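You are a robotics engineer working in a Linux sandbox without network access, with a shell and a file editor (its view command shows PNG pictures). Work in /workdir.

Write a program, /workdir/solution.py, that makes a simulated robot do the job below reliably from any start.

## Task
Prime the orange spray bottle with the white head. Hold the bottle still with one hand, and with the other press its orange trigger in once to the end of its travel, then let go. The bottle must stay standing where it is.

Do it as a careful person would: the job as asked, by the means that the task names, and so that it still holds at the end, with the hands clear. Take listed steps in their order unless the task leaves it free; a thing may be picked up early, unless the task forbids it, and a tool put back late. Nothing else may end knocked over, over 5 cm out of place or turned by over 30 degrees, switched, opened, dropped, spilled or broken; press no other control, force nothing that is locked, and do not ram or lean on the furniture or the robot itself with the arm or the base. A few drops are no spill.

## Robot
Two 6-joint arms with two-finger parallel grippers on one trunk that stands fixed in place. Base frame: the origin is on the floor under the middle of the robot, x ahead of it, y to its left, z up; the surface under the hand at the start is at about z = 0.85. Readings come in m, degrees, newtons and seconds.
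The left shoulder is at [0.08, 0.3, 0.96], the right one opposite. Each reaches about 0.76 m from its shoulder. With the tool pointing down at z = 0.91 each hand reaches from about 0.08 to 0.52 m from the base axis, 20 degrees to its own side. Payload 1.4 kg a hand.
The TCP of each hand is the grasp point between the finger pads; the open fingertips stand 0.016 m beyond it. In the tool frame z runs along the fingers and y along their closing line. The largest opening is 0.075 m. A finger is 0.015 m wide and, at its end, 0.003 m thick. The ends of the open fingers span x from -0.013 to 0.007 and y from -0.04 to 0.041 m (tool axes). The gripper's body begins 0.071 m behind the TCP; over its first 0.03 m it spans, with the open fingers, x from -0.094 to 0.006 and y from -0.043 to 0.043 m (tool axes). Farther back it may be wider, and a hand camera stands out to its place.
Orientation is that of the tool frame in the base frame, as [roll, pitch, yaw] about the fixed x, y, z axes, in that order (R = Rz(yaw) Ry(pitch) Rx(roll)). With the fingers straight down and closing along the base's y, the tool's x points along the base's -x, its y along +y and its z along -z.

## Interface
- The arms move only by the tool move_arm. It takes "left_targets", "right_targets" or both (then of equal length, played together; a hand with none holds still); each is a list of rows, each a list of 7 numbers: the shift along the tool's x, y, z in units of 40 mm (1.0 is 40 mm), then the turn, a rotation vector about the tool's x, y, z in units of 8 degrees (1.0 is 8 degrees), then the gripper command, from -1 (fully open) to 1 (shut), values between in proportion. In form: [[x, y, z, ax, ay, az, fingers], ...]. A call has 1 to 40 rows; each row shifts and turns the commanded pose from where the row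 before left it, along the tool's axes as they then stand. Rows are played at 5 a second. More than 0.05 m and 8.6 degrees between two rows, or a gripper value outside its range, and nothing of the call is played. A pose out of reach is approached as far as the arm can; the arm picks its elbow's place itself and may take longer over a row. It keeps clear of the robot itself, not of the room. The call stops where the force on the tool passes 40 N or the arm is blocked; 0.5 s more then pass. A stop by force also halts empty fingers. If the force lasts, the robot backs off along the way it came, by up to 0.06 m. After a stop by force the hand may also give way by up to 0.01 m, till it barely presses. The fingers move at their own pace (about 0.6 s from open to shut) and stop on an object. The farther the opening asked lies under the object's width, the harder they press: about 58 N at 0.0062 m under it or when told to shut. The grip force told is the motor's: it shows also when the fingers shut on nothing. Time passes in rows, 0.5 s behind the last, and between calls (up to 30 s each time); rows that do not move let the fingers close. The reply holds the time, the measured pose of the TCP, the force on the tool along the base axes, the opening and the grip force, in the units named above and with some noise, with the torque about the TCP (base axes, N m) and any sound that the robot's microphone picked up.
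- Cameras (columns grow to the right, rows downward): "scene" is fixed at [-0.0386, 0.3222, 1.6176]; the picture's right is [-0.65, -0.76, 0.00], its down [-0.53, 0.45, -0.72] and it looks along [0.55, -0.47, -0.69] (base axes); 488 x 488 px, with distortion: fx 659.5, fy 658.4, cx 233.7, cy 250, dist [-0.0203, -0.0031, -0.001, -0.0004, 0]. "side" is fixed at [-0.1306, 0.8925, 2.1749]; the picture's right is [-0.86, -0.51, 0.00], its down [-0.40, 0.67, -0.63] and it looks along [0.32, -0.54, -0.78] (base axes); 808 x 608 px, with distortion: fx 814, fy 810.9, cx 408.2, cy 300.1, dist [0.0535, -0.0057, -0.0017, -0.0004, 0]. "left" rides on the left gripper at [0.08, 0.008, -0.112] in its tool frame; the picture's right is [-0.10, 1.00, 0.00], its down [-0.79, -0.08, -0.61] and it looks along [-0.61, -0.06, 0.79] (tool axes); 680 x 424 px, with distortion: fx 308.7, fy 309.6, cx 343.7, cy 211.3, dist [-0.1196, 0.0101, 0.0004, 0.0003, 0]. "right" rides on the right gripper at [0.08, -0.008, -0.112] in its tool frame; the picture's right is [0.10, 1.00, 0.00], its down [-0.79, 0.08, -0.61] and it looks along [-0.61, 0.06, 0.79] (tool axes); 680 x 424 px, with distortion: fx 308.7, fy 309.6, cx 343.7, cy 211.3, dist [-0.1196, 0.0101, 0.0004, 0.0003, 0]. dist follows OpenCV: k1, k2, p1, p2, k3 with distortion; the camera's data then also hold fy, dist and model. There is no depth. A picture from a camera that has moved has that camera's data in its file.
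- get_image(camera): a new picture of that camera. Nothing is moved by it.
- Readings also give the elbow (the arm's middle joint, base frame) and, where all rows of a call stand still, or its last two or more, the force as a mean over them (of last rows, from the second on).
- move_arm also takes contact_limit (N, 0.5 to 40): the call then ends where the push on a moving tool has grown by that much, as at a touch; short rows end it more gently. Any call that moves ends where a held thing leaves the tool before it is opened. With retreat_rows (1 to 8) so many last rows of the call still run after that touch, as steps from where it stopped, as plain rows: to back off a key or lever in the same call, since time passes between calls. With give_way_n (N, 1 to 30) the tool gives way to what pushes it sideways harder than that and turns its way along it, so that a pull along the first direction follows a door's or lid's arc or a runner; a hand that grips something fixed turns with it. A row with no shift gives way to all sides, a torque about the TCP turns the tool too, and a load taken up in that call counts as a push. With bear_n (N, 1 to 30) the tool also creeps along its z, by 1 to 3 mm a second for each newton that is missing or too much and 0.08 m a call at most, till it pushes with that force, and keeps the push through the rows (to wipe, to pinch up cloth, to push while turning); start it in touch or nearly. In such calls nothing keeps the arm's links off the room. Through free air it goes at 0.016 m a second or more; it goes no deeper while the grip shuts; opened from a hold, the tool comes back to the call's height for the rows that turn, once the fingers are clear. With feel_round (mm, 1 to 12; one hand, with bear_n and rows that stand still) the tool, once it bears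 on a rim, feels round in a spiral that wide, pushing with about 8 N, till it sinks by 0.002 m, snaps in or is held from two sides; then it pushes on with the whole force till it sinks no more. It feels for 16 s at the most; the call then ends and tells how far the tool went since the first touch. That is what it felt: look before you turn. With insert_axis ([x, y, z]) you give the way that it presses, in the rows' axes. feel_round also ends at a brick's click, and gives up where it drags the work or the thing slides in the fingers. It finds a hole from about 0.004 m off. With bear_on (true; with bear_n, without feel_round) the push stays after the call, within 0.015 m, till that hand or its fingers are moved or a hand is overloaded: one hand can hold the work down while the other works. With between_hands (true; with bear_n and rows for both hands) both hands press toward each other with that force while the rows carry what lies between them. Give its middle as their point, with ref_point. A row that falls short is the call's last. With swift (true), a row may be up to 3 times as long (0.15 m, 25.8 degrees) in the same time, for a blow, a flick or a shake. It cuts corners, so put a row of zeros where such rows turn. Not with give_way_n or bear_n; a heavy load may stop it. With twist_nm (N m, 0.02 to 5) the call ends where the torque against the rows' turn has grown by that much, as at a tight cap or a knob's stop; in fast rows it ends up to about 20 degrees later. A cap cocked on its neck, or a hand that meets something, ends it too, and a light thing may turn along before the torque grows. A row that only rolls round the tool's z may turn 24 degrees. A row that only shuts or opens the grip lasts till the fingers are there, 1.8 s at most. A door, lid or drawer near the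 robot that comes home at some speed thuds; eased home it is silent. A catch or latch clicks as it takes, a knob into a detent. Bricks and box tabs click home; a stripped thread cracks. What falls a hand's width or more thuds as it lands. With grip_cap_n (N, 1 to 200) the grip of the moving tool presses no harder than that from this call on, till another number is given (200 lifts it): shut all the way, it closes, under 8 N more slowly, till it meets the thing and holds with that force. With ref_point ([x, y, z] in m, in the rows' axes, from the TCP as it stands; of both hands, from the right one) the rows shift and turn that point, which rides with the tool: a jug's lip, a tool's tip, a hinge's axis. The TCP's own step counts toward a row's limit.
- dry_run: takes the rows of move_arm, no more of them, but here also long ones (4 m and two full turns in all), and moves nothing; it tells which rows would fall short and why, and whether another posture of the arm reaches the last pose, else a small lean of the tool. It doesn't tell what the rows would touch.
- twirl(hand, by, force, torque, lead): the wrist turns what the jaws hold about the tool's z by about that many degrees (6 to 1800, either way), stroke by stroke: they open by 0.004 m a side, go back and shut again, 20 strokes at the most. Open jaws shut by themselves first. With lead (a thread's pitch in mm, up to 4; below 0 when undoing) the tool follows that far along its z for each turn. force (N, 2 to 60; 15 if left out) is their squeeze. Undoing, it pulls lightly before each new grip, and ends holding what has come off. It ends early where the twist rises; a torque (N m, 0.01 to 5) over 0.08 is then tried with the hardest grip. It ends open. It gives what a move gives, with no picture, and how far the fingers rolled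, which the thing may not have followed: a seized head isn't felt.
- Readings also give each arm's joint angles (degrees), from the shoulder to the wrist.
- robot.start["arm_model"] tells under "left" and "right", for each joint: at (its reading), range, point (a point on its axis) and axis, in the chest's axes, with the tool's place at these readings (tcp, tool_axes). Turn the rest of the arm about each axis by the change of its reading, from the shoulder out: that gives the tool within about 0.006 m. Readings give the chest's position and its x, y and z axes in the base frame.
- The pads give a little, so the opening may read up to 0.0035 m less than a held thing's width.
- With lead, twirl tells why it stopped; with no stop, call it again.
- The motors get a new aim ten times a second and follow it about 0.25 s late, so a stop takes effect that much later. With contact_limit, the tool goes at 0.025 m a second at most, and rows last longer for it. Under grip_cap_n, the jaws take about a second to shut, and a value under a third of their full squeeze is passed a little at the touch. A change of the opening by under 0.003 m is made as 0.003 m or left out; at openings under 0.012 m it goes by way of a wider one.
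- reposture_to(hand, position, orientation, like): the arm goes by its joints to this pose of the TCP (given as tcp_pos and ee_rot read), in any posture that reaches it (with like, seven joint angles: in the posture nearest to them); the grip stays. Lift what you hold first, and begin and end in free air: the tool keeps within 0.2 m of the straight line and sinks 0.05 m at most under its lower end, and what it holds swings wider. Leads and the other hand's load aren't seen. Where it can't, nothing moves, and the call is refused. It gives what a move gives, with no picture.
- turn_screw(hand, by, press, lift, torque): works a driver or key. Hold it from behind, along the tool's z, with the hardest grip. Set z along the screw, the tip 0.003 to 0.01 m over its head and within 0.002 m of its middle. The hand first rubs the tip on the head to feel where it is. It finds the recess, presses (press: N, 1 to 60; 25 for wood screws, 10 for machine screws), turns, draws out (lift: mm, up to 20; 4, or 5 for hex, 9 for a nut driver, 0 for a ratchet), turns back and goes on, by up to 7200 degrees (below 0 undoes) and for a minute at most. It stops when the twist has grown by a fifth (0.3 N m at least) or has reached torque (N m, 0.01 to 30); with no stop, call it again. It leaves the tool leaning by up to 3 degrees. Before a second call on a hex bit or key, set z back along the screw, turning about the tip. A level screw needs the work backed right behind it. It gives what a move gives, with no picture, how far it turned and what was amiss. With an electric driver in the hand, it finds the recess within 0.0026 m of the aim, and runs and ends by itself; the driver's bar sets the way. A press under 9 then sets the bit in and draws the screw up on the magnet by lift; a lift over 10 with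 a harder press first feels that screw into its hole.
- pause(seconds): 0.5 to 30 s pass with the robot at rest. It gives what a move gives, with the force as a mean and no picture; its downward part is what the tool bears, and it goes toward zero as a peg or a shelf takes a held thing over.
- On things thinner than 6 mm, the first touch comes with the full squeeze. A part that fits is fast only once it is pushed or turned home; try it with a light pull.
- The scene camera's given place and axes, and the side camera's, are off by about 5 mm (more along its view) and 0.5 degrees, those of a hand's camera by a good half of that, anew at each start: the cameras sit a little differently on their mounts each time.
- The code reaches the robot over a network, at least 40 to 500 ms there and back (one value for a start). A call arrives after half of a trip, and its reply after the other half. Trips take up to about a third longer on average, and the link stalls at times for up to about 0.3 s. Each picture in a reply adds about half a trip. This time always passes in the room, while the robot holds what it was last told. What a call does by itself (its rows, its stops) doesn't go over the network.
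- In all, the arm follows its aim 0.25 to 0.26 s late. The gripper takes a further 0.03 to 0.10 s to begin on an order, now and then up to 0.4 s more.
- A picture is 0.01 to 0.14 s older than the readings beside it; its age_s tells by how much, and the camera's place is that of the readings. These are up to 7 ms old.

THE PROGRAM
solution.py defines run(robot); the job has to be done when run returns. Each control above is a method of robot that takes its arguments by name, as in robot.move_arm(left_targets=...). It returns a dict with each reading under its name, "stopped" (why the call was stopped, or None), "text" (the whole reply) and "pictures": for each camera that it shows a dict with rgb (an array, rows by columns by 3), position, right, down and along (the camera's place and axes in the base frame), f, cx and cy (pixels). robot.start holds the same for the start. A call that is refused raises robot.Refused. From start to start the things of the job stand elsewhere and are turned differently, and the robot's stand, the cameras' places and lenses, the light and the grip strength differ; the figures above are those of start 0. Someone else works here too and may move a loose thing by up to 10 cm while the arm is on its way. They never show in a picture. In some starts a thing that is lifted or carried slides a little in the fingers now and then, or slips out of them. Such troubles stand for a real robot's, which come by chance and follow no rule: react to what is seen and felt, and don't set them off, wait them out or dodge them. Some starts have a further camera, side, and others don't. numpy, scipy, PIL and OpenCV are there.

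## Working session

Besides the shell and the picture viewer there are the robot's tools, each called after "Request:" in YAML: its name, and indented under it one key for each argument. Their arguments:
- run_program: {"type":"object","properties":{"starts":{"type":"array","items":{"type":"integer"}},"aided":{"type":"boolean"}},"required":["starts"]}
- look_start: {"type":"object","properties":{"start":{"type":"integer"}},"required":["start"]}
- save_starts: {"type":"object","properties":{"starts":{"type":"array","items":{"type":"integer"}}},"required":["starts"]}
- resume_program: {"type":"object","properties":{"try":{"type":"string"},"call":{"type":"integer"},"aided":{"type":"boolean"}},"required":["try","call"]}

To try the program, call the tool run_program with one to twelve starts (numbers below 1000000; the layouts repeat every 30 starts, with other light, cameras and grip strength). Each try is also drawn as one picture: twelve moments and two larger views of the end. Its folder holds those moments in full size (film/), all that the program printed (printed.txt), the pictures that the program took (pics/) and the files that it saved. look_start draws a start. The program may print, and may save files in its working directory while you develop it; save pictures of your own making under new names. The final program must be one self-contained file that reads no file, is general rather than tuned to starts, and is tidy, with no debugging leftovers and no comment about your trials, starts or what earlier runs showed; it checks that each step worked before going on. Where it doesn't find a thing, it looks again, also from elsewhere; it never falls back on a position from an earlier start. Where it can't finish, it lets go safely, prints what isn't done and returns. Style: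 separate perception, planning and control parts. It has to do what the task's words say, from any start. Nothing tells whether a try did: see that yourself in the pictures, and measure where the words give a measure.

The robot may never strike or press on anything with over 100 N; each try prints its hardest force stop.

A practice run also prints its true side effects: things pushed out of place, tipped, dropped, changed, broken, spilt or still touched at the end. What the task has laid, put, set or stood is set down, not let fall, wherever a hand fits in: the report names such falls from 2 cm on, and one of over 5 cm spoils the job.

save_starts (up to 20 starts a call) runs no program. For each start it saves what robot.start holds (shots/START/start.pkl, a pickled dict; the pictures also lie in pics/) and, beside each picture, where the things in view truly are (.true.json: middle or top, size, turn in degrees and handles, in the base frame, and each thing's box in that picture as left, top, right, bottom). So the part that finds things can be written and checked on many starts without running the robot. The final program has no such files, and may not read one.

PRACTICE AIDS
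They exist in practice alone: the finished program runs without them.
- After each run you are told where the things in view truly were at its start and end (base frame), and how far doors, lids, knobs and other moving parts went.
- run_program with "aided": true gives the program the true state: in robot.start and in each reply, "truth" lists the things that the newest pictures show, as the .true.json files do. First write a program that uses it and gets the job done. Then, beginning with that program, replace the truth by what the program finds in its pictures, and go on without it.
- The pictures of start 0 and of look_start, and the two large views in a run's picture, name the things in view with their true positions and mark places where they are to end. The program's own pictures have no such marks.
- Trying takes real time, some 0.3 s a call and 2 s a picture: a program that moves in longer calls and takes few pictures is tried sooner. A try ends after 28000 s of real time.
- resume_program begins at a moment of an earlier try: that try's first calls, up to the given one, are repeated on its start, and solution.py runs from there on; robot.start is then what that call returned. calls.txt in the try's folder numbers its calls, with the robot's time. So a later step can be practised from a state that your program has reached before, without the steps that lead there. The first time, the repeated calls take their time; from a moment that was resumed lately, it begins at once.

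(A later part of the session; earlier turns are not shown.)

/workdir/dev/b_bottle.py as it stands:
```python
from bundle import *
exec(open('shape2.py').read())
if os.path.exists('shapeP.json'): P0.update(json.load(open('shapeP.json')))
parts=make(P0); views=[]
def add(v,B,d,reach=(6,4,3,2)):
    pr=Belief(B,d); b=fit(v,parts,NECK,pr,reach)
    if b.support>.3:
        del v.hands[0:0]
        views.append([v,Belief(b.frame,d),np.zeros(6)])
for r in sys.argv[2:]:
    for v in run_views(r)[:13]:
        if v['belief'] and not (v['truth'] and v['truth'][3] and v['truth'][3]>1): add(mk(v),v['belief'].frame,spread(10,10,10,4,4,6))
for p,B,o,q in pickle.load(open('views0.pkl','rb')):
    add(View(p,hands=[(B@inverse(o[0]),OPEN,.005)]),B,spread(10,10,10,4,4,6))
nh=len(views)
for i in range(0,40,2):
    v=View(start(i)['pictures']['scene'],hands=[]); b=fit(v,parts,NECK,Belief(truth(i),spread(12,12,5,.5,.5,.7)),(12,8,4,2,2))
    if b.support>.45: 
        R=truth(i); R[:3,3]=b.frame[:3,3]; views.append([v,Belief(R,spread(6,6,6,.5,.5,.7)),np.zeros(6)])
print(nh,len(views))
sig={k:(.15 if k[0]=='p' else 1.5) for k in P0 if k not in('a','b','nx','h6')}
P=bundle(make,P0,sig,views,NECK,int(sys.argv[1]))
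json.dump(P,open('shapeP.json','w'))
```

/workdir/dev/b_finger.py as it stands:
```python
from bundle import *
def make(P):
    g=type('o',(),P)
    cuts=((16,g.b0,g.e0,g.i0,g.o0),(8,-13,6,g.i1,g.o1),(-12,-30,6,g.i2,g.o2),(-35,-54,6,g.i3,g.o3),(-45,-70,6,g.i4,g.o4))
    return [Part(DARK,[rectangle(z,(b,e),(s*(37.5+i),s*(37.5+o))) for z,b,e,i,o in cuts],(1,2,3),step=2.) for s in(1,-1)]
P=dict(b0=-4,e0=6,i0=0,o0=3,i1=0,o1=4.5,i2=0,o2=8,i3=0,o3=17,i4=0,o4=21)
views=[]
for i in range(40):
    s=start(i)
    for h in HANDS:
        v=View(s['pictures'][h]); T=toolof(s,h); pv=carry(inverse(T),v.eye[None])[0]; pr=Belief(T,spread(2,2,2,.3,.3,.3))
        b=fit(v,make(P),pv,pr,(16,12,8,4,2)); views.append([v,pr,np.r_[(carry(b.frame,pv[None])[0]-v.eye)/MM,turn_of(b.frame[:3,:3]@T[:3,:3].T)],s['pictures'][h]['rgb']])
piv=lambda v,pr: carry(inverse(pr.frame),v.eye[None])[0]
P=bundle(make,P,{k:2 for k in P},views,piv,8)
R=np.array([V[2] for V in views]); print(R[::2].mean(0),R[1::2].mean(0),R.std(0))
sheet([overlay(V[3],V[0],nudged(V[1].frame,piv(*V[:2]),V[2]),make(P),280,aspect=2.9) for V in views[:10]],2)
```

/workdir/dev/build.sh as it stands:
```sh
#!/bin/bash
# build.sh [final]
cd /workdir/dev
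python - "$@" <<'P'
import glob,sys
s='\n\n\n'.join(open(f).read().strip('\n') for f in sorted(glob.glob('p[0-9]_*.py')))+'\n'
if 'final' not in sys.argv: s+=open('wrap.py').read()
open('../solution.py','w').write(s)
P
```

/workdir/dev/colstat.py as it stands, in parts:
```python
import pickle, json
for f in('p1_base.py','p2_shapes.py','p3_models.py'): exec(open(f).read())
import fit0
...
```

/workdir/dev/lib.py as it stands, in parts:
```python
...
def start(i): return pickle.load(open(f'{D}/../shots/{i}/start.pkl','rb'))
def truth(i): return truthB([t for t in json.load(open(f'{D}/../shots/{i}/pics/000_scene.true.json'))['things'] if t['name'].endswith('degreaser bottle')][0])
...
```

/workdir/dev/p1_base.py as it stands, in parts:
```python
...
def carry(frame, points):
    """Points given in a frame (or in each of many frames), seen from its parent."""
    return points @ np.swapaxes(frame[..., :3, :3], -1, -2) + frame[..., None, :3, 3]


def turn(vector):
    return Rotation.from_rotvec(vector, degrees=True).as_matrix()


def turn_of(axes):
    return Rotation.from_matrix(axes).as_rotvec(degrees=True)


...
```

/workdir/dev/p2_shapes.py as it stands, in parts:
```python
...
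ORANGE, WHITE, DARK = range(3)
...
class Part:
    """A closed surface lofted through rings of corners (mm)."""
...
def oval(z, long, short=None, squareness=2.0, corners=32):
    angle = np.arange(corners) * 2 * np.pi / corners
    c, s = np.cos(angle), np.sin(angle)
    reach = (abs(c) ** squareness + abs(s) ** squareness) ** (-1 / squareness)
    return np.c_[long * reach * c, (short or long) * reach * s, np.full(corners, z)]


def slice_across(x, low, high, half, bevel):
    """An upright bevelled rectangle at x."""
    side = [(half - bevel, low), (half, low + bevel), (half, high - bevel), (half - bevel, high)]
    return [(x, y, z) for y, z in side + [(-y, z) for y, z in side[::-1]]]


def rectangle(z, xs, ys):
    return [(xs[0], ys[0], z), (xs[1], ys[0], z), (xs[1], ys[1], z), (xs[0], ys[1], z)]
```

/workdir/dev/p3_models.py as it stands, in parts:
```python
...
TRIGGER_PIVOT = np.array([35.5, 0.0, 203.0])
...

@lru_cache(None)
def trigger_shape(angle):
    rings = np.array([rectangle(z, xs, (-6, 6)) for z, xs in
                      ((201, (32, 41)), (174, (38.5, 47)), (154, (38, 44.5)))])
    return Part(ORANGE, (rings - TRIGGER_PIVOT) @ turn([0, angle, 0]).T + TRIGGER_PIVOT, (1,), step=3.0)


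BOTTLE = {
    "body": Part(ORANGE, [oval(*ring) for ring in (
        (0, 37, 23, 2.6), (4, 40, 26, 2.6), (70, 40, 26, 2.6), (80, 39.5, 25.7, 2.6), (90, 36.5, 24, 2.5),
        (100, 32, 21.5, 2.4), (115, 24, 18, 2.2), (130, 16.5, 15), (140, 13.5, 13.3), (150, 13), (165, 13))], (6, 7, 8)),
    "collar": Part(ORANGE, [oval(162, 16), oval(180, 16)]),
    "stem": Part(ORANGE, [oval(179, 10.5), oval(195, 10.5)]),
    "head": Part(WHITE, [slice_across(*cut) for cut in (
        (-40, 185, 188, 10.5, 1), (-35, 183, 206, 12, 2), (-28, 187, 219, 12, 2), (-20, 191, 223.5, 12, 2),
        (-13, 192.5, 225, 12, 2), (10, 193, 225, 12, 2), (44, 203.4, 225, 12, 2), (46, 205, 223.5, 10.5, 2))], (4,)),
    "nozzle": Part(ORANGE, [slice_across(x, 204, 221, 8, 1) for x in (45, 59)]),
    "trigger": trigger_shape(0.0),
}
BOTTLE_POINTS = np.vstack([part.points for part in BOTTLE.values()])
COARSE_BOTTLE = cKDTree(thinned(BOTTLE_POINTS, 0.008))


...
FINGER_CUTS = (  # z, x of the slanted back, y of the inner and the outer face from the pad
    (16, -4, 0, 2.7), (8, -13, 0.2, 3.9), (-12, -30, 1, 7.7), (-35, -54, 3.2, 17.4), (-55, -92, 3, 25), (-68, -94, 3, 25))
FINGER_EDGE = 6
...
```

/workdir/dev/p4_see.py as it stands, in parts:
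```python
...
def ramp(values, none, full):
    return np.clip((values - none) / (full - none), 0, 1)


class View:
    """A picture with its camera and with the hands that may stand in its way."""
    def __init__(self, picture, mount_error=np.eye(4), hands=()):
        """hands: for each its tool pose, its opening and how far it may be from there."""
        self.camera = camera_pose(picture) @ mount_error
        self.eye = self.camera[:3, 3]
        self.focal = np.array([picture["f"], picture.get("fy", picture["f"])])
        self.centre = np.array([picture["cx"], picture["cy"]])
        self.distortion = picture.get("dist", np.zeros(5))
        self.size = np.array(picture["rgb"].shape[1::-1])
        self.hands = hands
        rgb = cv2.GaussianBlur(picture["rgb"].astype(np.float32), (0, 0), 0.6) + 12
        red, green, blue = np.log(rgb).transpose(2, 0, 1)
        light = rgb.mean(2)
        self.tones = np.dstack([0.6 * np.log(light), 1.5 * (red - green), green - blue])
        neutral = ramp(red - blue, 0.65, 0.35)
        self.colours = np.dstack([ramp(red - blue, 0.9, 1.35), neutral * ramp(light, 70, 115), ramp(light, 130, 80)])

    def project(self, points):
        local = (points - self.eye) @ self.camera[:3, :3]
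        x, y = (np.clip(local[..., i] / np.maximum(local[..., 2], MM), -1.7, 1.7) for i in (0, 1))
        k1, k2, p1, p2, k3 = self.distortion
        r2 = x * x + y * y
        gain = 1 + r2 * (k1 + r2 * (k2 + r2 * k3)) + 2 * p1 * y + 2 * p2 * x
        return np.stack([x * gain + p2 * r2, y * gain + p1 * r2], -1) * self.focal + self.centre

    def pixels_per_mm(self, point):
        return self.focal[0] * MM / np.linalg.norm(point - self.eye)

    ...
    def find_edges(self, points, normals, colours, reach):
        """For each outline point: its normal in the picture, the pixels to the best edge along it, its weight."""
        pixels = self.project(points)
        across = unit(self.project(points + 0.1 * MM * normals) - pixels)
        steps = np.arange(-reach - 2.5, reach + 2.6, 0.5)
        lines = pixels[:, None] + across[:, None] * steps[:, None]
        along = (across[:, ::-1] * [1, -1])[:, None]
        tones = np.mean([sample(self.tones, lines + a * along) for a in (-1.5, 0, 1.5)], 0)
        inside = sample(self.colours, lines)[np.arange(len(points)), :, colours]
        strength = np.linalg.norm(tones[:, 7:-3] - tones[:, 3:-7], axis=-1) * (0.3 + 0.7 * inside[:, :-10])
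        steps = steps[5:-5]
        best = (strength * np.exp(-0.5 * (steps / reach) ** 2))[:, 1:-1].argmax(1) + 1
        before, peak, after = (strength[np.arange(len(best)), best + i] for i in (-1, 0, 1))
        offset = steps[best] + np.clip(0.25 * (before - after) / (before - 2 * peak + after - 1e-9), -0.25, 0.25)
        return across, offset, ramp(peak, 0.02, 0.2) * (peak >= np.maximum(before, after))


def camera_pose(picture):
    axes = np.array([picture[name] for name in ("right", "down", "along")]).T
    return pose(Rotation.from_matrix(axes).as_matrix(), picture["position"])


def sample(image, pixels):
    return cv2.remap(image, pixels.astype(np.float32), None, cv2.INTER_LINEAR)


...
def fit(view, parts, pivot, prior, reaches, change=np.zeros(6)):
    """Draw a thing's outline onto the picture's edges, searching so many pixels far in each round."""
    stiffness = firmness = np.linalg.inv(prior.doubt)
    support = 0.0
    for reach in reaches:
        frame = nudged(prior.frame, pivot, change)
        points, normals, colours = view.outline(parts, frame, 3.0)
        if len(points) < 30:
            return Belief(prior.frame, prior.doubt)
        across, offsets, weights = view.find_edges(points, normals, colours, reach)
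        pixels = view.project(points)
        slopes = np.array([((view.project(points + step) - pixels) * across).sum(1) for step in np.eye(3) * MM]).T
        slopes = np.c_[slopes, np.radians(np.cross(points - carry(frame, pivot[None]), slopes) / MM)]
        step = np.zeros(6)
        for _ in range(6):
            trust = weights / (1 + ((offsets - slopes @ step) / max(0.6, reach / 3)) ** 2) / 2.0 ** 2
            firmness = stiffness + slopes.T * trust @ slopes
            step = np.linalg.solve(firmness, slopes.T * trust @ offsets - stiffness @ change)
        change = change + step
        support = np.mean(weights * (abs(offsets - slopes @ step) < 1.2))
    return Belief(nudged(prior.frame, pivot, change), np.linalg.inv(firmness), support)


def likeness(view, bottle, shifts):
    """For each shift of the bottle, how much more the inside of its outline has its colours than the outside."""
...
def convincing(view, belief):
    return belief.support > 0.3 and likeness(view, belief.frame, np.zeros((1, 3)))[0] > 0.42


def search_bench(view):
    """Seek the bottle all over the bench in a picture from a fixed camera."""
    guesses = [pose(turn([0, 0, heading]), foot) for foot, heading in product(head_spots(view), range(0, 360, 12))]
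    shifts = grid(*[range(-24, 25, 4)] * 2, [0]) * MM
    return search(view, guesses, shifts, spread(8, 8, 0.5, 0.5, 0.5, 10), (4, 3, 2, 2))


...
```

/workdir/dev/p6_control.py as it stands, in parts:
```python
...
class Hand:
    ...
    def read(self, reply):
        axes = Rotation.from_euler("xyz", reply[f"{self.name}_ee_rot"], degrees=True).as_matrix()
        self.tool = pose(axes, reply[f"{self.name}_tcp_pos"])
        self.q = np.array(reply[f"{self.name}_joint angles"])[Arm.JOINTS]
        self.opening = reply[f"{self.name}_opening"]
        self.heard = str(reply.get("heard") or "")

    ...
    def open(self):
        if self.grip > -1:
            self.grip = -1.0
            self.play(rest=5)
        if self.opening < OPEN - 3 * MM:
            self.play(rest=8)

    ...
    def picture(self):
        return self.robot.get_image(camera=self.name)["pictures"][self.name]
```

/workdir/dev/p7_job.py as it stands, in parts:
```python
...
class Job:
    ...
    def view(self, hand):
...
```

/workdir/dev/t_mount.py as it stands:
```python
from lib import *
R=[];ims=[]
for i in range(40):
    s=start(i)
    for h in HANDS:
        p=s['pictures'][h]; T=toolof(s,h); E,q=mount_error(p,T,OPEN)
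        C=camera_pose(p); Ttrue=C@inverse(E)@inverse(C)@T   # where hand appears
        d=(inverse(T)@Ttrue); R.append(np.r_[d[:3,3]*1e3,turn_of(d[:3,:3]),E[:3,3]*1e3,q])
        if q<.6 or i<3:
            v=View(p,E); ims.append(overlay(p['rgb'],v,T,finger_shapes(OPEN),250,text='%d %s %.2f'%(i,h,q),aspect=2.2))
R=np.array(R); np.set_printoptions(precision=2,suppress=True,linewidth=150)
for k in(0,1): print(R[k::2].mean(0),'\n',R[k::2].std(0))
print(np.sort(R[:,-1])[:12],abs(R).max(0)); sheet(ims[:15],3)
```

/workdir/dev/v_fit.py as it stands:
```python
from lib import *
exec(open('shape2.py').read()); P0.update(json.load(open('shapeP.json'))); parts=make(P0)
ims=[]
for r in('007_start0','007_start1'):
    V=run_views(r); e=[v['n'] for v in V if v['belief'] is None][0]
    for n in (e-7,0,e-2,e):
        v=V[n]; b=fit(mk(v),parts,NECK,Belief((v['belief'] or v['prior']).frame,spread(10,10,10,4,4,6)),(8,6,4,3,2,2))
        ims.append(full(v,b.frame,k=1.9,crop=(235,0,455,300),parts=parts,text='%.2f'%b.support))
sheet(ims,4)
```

View /workdir/dev/m1.png

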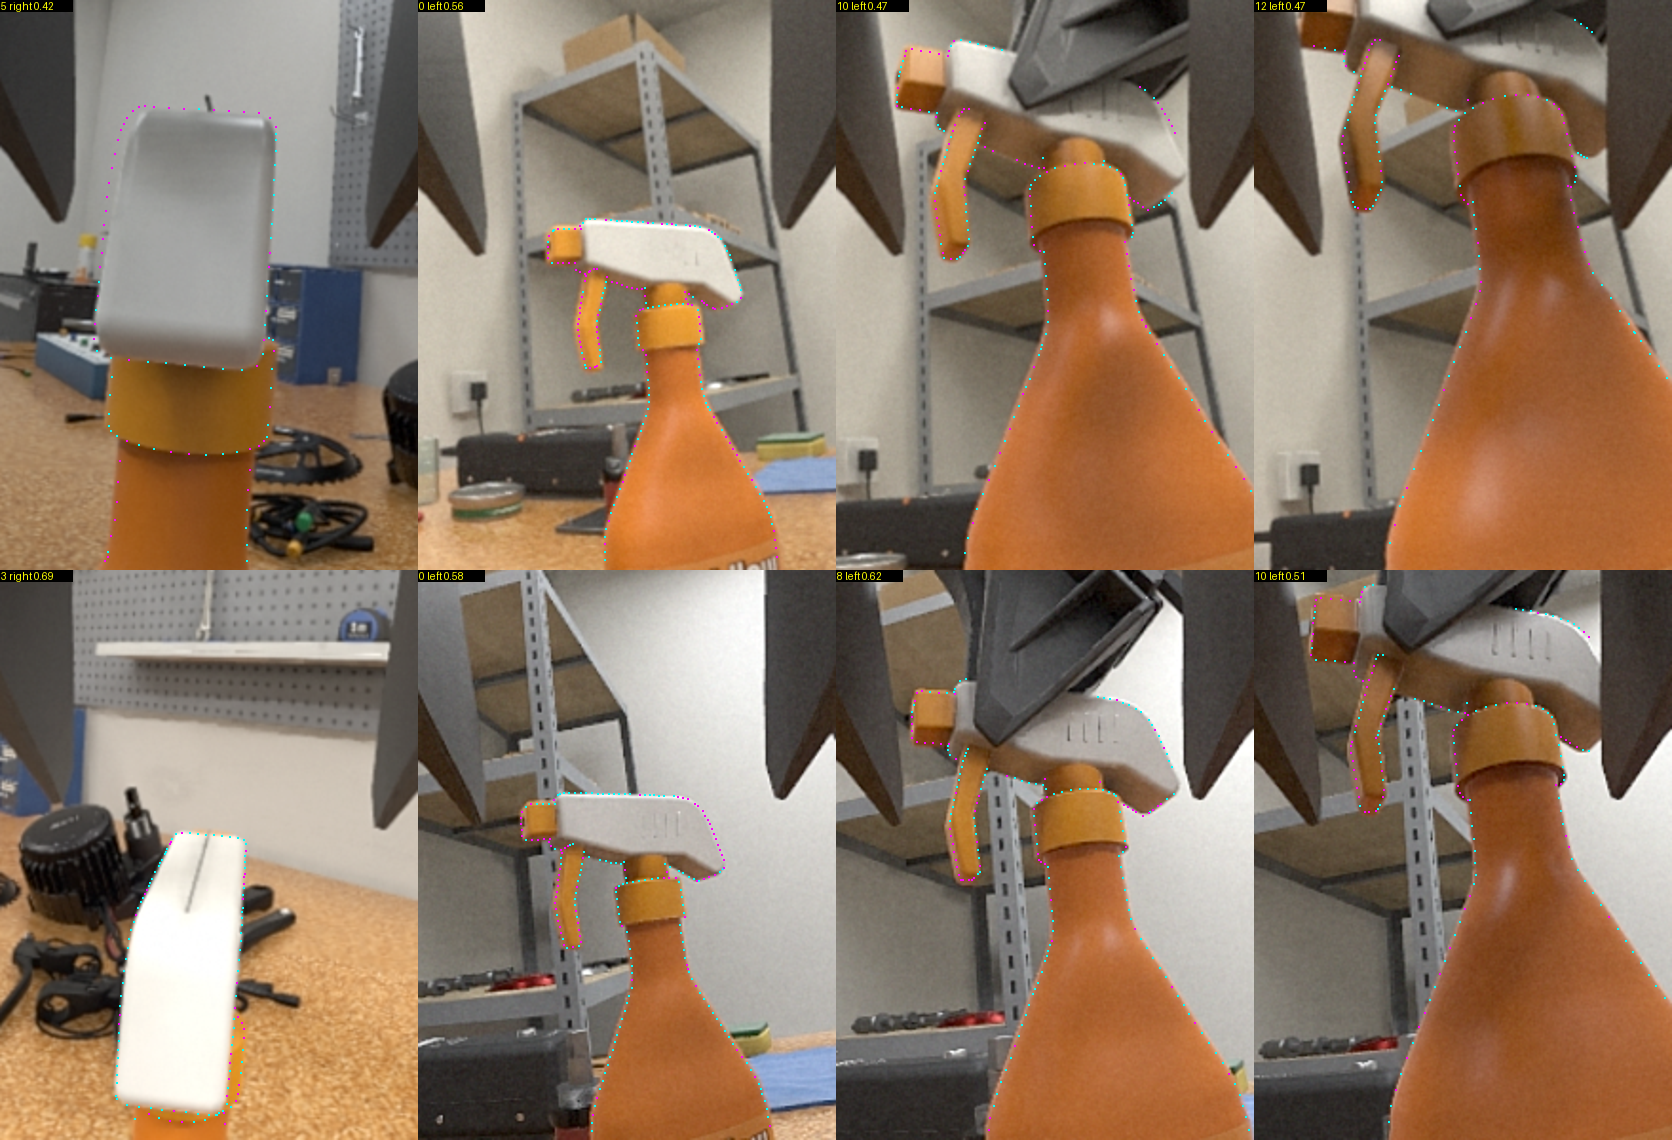

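```bash
cd /workdir/dev; python - <<'E'
s=open('p4_see.py').read()
old=s[s.index("        rgb = cv2.GaussianBlur(picture"):s.index("    def project")]
new='''        red, green, blue = cv2.split(cv2.GaussianBlur(picture["rgb"].astype(np.float32), (0, 0), 0.6) + 12)
        light, warmth = (red + green + blue) / 3, np.log(red / blue)
        self.tones = np.dstack([light, 1.8 * (red - green), 1.2 * (green - blue)])
        white = ramp(warmth, 0.65, 0.35) * ramp(light, 70, 115)
        self.colours = np.dstack([ramp(warmth, 0.9, 1.35), white, ramp(light, 130, 80)])

'''
s=s.replace(old,new)
old=s[s.index("        inside = sample(self.colours, lines)"):s.index("def camera_pose")]
new='''        contrast = np.linalg.norm(tones[:, 7:-3] - tones[:, 3:-7], axis=-1) / (tones[..., :1].mean(1) + 30)
        before, peak, after = contrast[:, :-2], contrast[:, 1:-1], contrast[:, 2:]
        offsets = steps[6:-6] + np.clip(0.25 * (before - after) / (before - 2 * peak + after - 1e-9), -0.25, 0.25)
        inside = sample(self.colours, lines[:, 1:-11])[np.arange(len(points)), :, colours]
        merit = (peak >= np.maximum(before, after)) * peak * (0.3 + 0.7 * inside) * np.exp(-0.5 * (offsets / reach) ** 2)
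        best = np.arange(len(points)), merit.argmax(1)
        return across, offsets[best], ramp(peak[best], 0.03, 0.15) * (merit[best] > 0)


'''
s=s.replace(old,new)
s=s.replace('''    support = 0.0
    for reach in reaches:''','''    slack = max(1.0, 0.6 * view.pixels_per_mm(carry(prior.frame, pivot[None])[0]).clip(max=2.5))
    for reach in np.array(reaches) * slack:''')
s=s.replace("max(0.6, reach / 3)","(reach / 3)").replace("< 1.2))","< slack))")
open('p4_see.py','w').write(s)
E
time python b_bottle.py 7 007_start0 007_start1; python v_fit.py
```

```text
48 68
support 0.775 min 0.59 step 1.86
support 0.894 min 0.71 step 0.34
support 0.901 min 0.71 step 0.13
support 0.902 min 0.70 step 0.14
support 0.901 min 0.70 step 0.19
support 0.902 min 0.70 step 0.14
support 0.902 min 0.70 step 0.15
a0=37.6(+0.1±0.7) b0=23.2(-0.3±0.4) p=2.8(+0.1±0.1) a80=40.0(+0.4±0.2) b80=25.2(+0.5±0.3) a90=36.8(+1.0±0.2) b90=23.2(+0.1±0.3) a100=31.8(+1.1±0.2) b100=19.9(-0.4±0.5) a115=24.3(+1.0±0.2) b115=18.4(+0.3±0.3) a125=19.5(+1.3±0.2) b125=17.8(+0.8±0.2) a135=14.4(+0.9±0.2) b135=14.5(+0.5±0.2) rn=13.6(+0.7±0.1) p100=2.5(+0.2±0.1) p115=2.4(+0.1±0.1) a70=41.0(+0.4±0.2) b70=26.1(+0.7±0.3) rc=16.5(+0.7±0.1) c0=162.7(+0.3±0.2) c1=180.8(+0.0±0.2) rs=11.0(+0.8±0.2) hw=12.1(-0.1±0.1) bev=1.8(+0.4±0.2) x0=-39.2(+0.5±0.3) l0=184.5(+0.4±0.6) h0=187.7(+0.1±1.2) l1=180.7(-0.5±0.2) h1=203.9(-2.8±0.8) l2=182.3(-1.2±0.5) h2=214.9(-1.2±0.5) l3=185.2(-1.6±0.4) h3=219.6(-0.7±0.3) l4=190.9(-0.1±0.4) h4=222.1(-0.3±0.2) l5=193.5(-0.4±0.3) h5=223.7(-0.2±0.2) l6=202.9(-0.4±0.3) x7=44.4(-0.6±0.2) hw7=12.1(-0.2±0.2) nl=206.3(-0.6±0.3) nh=222.0(+1.4±0.2) nw=7.7(-0.1±0.3) tw=6.4(+0.3±0.4) f0=41.0(+0.8±0.2) k0=31.5(-0.3±0.3) f1=47.4(+0.7±0.2) k1=39.9(-0.5±0.2) z1=175.0(+0.5±0.5) f2=44.3(+0.5±0.2) k2=38.9(-0.3±0.2)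 z2=155.0(+0.0±0.2) tb=0.5(-0.3±0.5)
real	1m11.085s
user	1m4.816s
sys	0m0.841s
```

View /workdir/dev/m1.png

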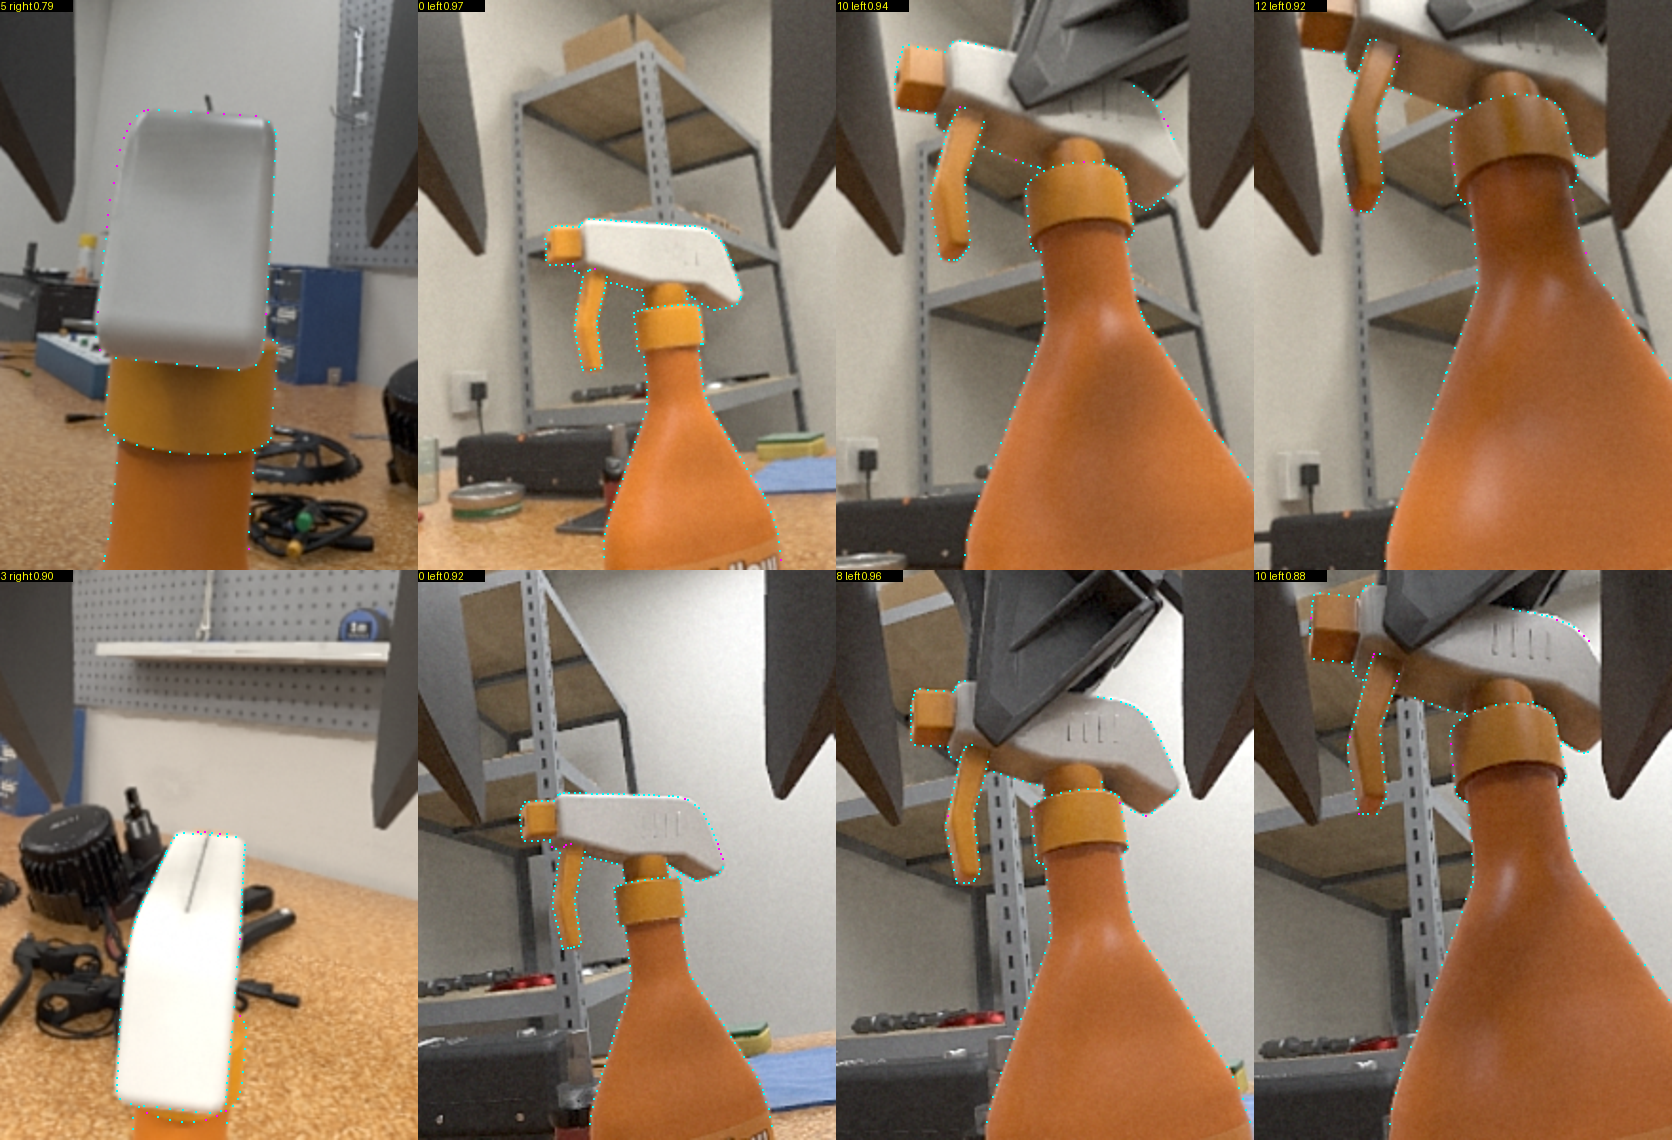

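```bash
cd /workdir/dev; python b_finger.py | tail -3; python - <<'E'
s=open('p3_models.py').read()
old=s[s.index("@lru_cache(None)\ndef trigger_shape"):s.index("BOTTLE_POINTS =")]
new='''@lru_cache(None)
def trigger_shape(angle):
    rings = np.array([rectangle(z, xs, (-6.2, 6.2)) for z, xs in
                      ((201, (31.6, 41)), (175, (40, 47.4)), (155, (39, 44.3)))])
    return Part(ORANGE, (rings - TRIGGER_PIVOT) @ turn([0, angle, 0]).T + TRIGGER_PIVOT, (1,), step=3.0)


BOTTLE = {
    "body": Part(ORANGE, [oval(*ring) for ring in (
        (0, 37.5, 23.2, 2.8), (4, 40, 26, 2.8), (70, 40.8, 26, 2.8), (80, 40, 25.2, 2.8), (90, 36.8, 23.2, 2.65),
        (100, 31.8, 20.6, 2.5), (115, 24.3, 18.6, 2.4), (125, 19.5, 17.6), (135, 14.4), (145, 13.6), (165, 13.6))],
        (6, 7, 8)),
    "collar": Part(ORANGE, [oval(162.7, 16.5), oval(180.8, 16.5)], step=3.0),
    "stem": Part(ORANGE, [oval(179, 11), oval(195, 11)], step=3.0),
    "head": Part(WHITE, [slice_across(*cut) for cut in (
        (-39.2, 184.5, 187.7, 10.9, 1), (-35, 180.7, 204, 12.1, 1.8), (-31, 182.3, 215, 12.1, 1.8),
        (-26, 185.2, 219.6, 12.1, 1.8), (-18, 191, 222.1, 12.1, 1.8), (12, 193.5, 223.7, 12.1, 1.8),
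        (43, 203, 225, 12.1, 1.8), (44.4, 204.4, 223.5, 10.6, 1))], (4,), step=3.0),
    "nozzle": Part(ORANGE, [slice_across(x, 206.3, 222, 7.7, 1) for x in (44, 59)], step=3.0),
    "trigger": trigger_shape(0.0),
}
'''
open('p3_models.py','w').write(s.replace(old,new))
E
cat > t_global.py <<'E'
from lib import *
R=[]
for i in range(40):
    s=start(i); B=truth(i); o='%2d'%i
    for c in('scene','side'):
        t0=time.time(); v=View(s['pictures'][c]); b=search_bench(v)
        if b is None: o+=' | none'; print(i,c,'none'); continue
        r=[likeness(v,b.frame,np.zeros((1,3)))[0],b.support,*((b.frame-B)[:2,3]*1e3),turn_of(B[:3,:3].T@b.frame[:3,:3])[2],time.time()-t0]; R.append([c=='side']+r)
        if r[0]<.55 or r[1]<.65 or np.hypot(r[2],r[3])>22 or abs(r[4])>4: print(i,c,np.round(r,2),flush=True)
R=np.array(R); np.set_printoptions(precision=2,suppress=True)
for k in(0,1): print(R[R[:,0]==k,1:].mean(0),R[R[:,0]==k,1:].std(0))
E
python t_global.py
```

```text
support 0.682 min 0.54 step 0.07
b0=-4.5(-0.5±0.4) e0=5.9(-0.1±0.1) i0=-0.1(-0.1±0.0) o0=2.6(-0.4±0.1) i1=-0.1(-0.1±0.0) o1=3.9(-0.6±0.1) i2=0.7(+0.7±0.0) o2=7.7(-0.3±0.1) i3=2.9(+2.9±0.1) o3=17.4(+0.4±0.1) i4=-1.0(-1.0±0.2) o4=21.5(+0.5±0.1)
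[-0.61 -0.19  2.06 -0.02 -0.07 -0.04] [ 0.29  0.09  0.65 -0.08 -0.08  0.03] [2.78 1.67 3.4  0.15 0.2  0.11]
3 scene [ 0.62  0.64  2.51 18.68  0.35  1.32]
5 side [ 0.71  0.91 -9.69 26.18 -0.21  1.86]
15 side [ 0.66  0.55 -2.67 -1.85  9.62  1.63]
16 scene [ 0.73  0.56 -7.53 16.03  0.73  1.42]
22 scene [  0.72   0.73 -19.57  12.15  -0.09   1.81]
27 side none
30 side none
[ 0.76  0.86 -0.08  2.67  0.01  1.47] [0.07 0.1  7.34 8.19 0.69 0.17]
[ 0.76  0.88 -1.76  1.3   0.    1.66] [0.07 0.07 4.49 6.21 1.71 0.31]/workdir/dev/p4_see.py:34: RuntimeWarning: divide by zero encountered in scalar divide
  return self.focal[0] * MM / np.linalg.norm(point - self.eye)
```

```bash
cd /workdir/dev; python - <<'E'
s=open('p4_see.py').read()
s=s.replace('''    slack = max(1.0, 0.6 * view.pixels_per_mm(carry(prior.frame, pivot[None])[0]).clip(max=2.5))
    for reach in np.array(reaches) * slack:''','''    for reach in reaches:''')
s=s.replace('''        across, offsets, weights = view.find_edges(points, normals, colours, reach)
        pixels = view.project(points)
''','''        slack = np.clip(0.6 * view.pixels_per_mm(points.mean(0)), 1, 1.5)
        across, offsets, weights = view.find_edges(points, normals, colours, reach * slack)
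        pixels = view.project(points)
''').replace("(reach / 3)","(reach * slack / 3)")
s=s.replace("belief.support > 0.3 and likeness(view, belief.frame, np.zeros((1, 3)))[0] > 0.42","belief.support > 0.5 and belief.support + likeness(view, belief.frame, np.zeros((1, 3)))[0] > 1.1")
open('p4_see.py','w').write(s)
s=open('p3_models.py').read()
s=s.replace("(16, -4, 0, 2.7), (8, -13, 0.2, 3.9), (-12, -30, 1, 7.7), (-35, -54, 3.2, 17.4)","(16, -4.5, 0.1, 2.9), (8, -13, 0.1, 4.2), (-12, -30, 1, 8.1), (-35, -54, 3.3, 18)")
open('p3_models.py','w').write(s)
E
sed -i 's/if q<.6 or i<3/if q<.5 or i<1/' t_mount.py; python t_mount.py; ./build.sh
```

```text
[-0.16 -0.35 -1.51  0.01  0.04  0.03  0.28 -1.17  1.07  0.71] 
 [2.43 1.85 2.98 0.1  0.07 0.08 1.78 1.71 3.37 0.04]
[-1.08  0.05 -0.12  0.06  0.03 -0.03 -0.01 -1.02 -0.58  0.7 ] 
 [2.8  2.05 3.15 0.12 0.07 0.08 1.95 1.82 3.74 0.03]
[0.54 0.6  0.66 0.66 0.66 0.67 0.67 0.67 0.67 0.68 0.68 0.68] [7.88 4.84 8.46 0.37 0.23 0.23 4.82 5.5  9.04 0.76]
```

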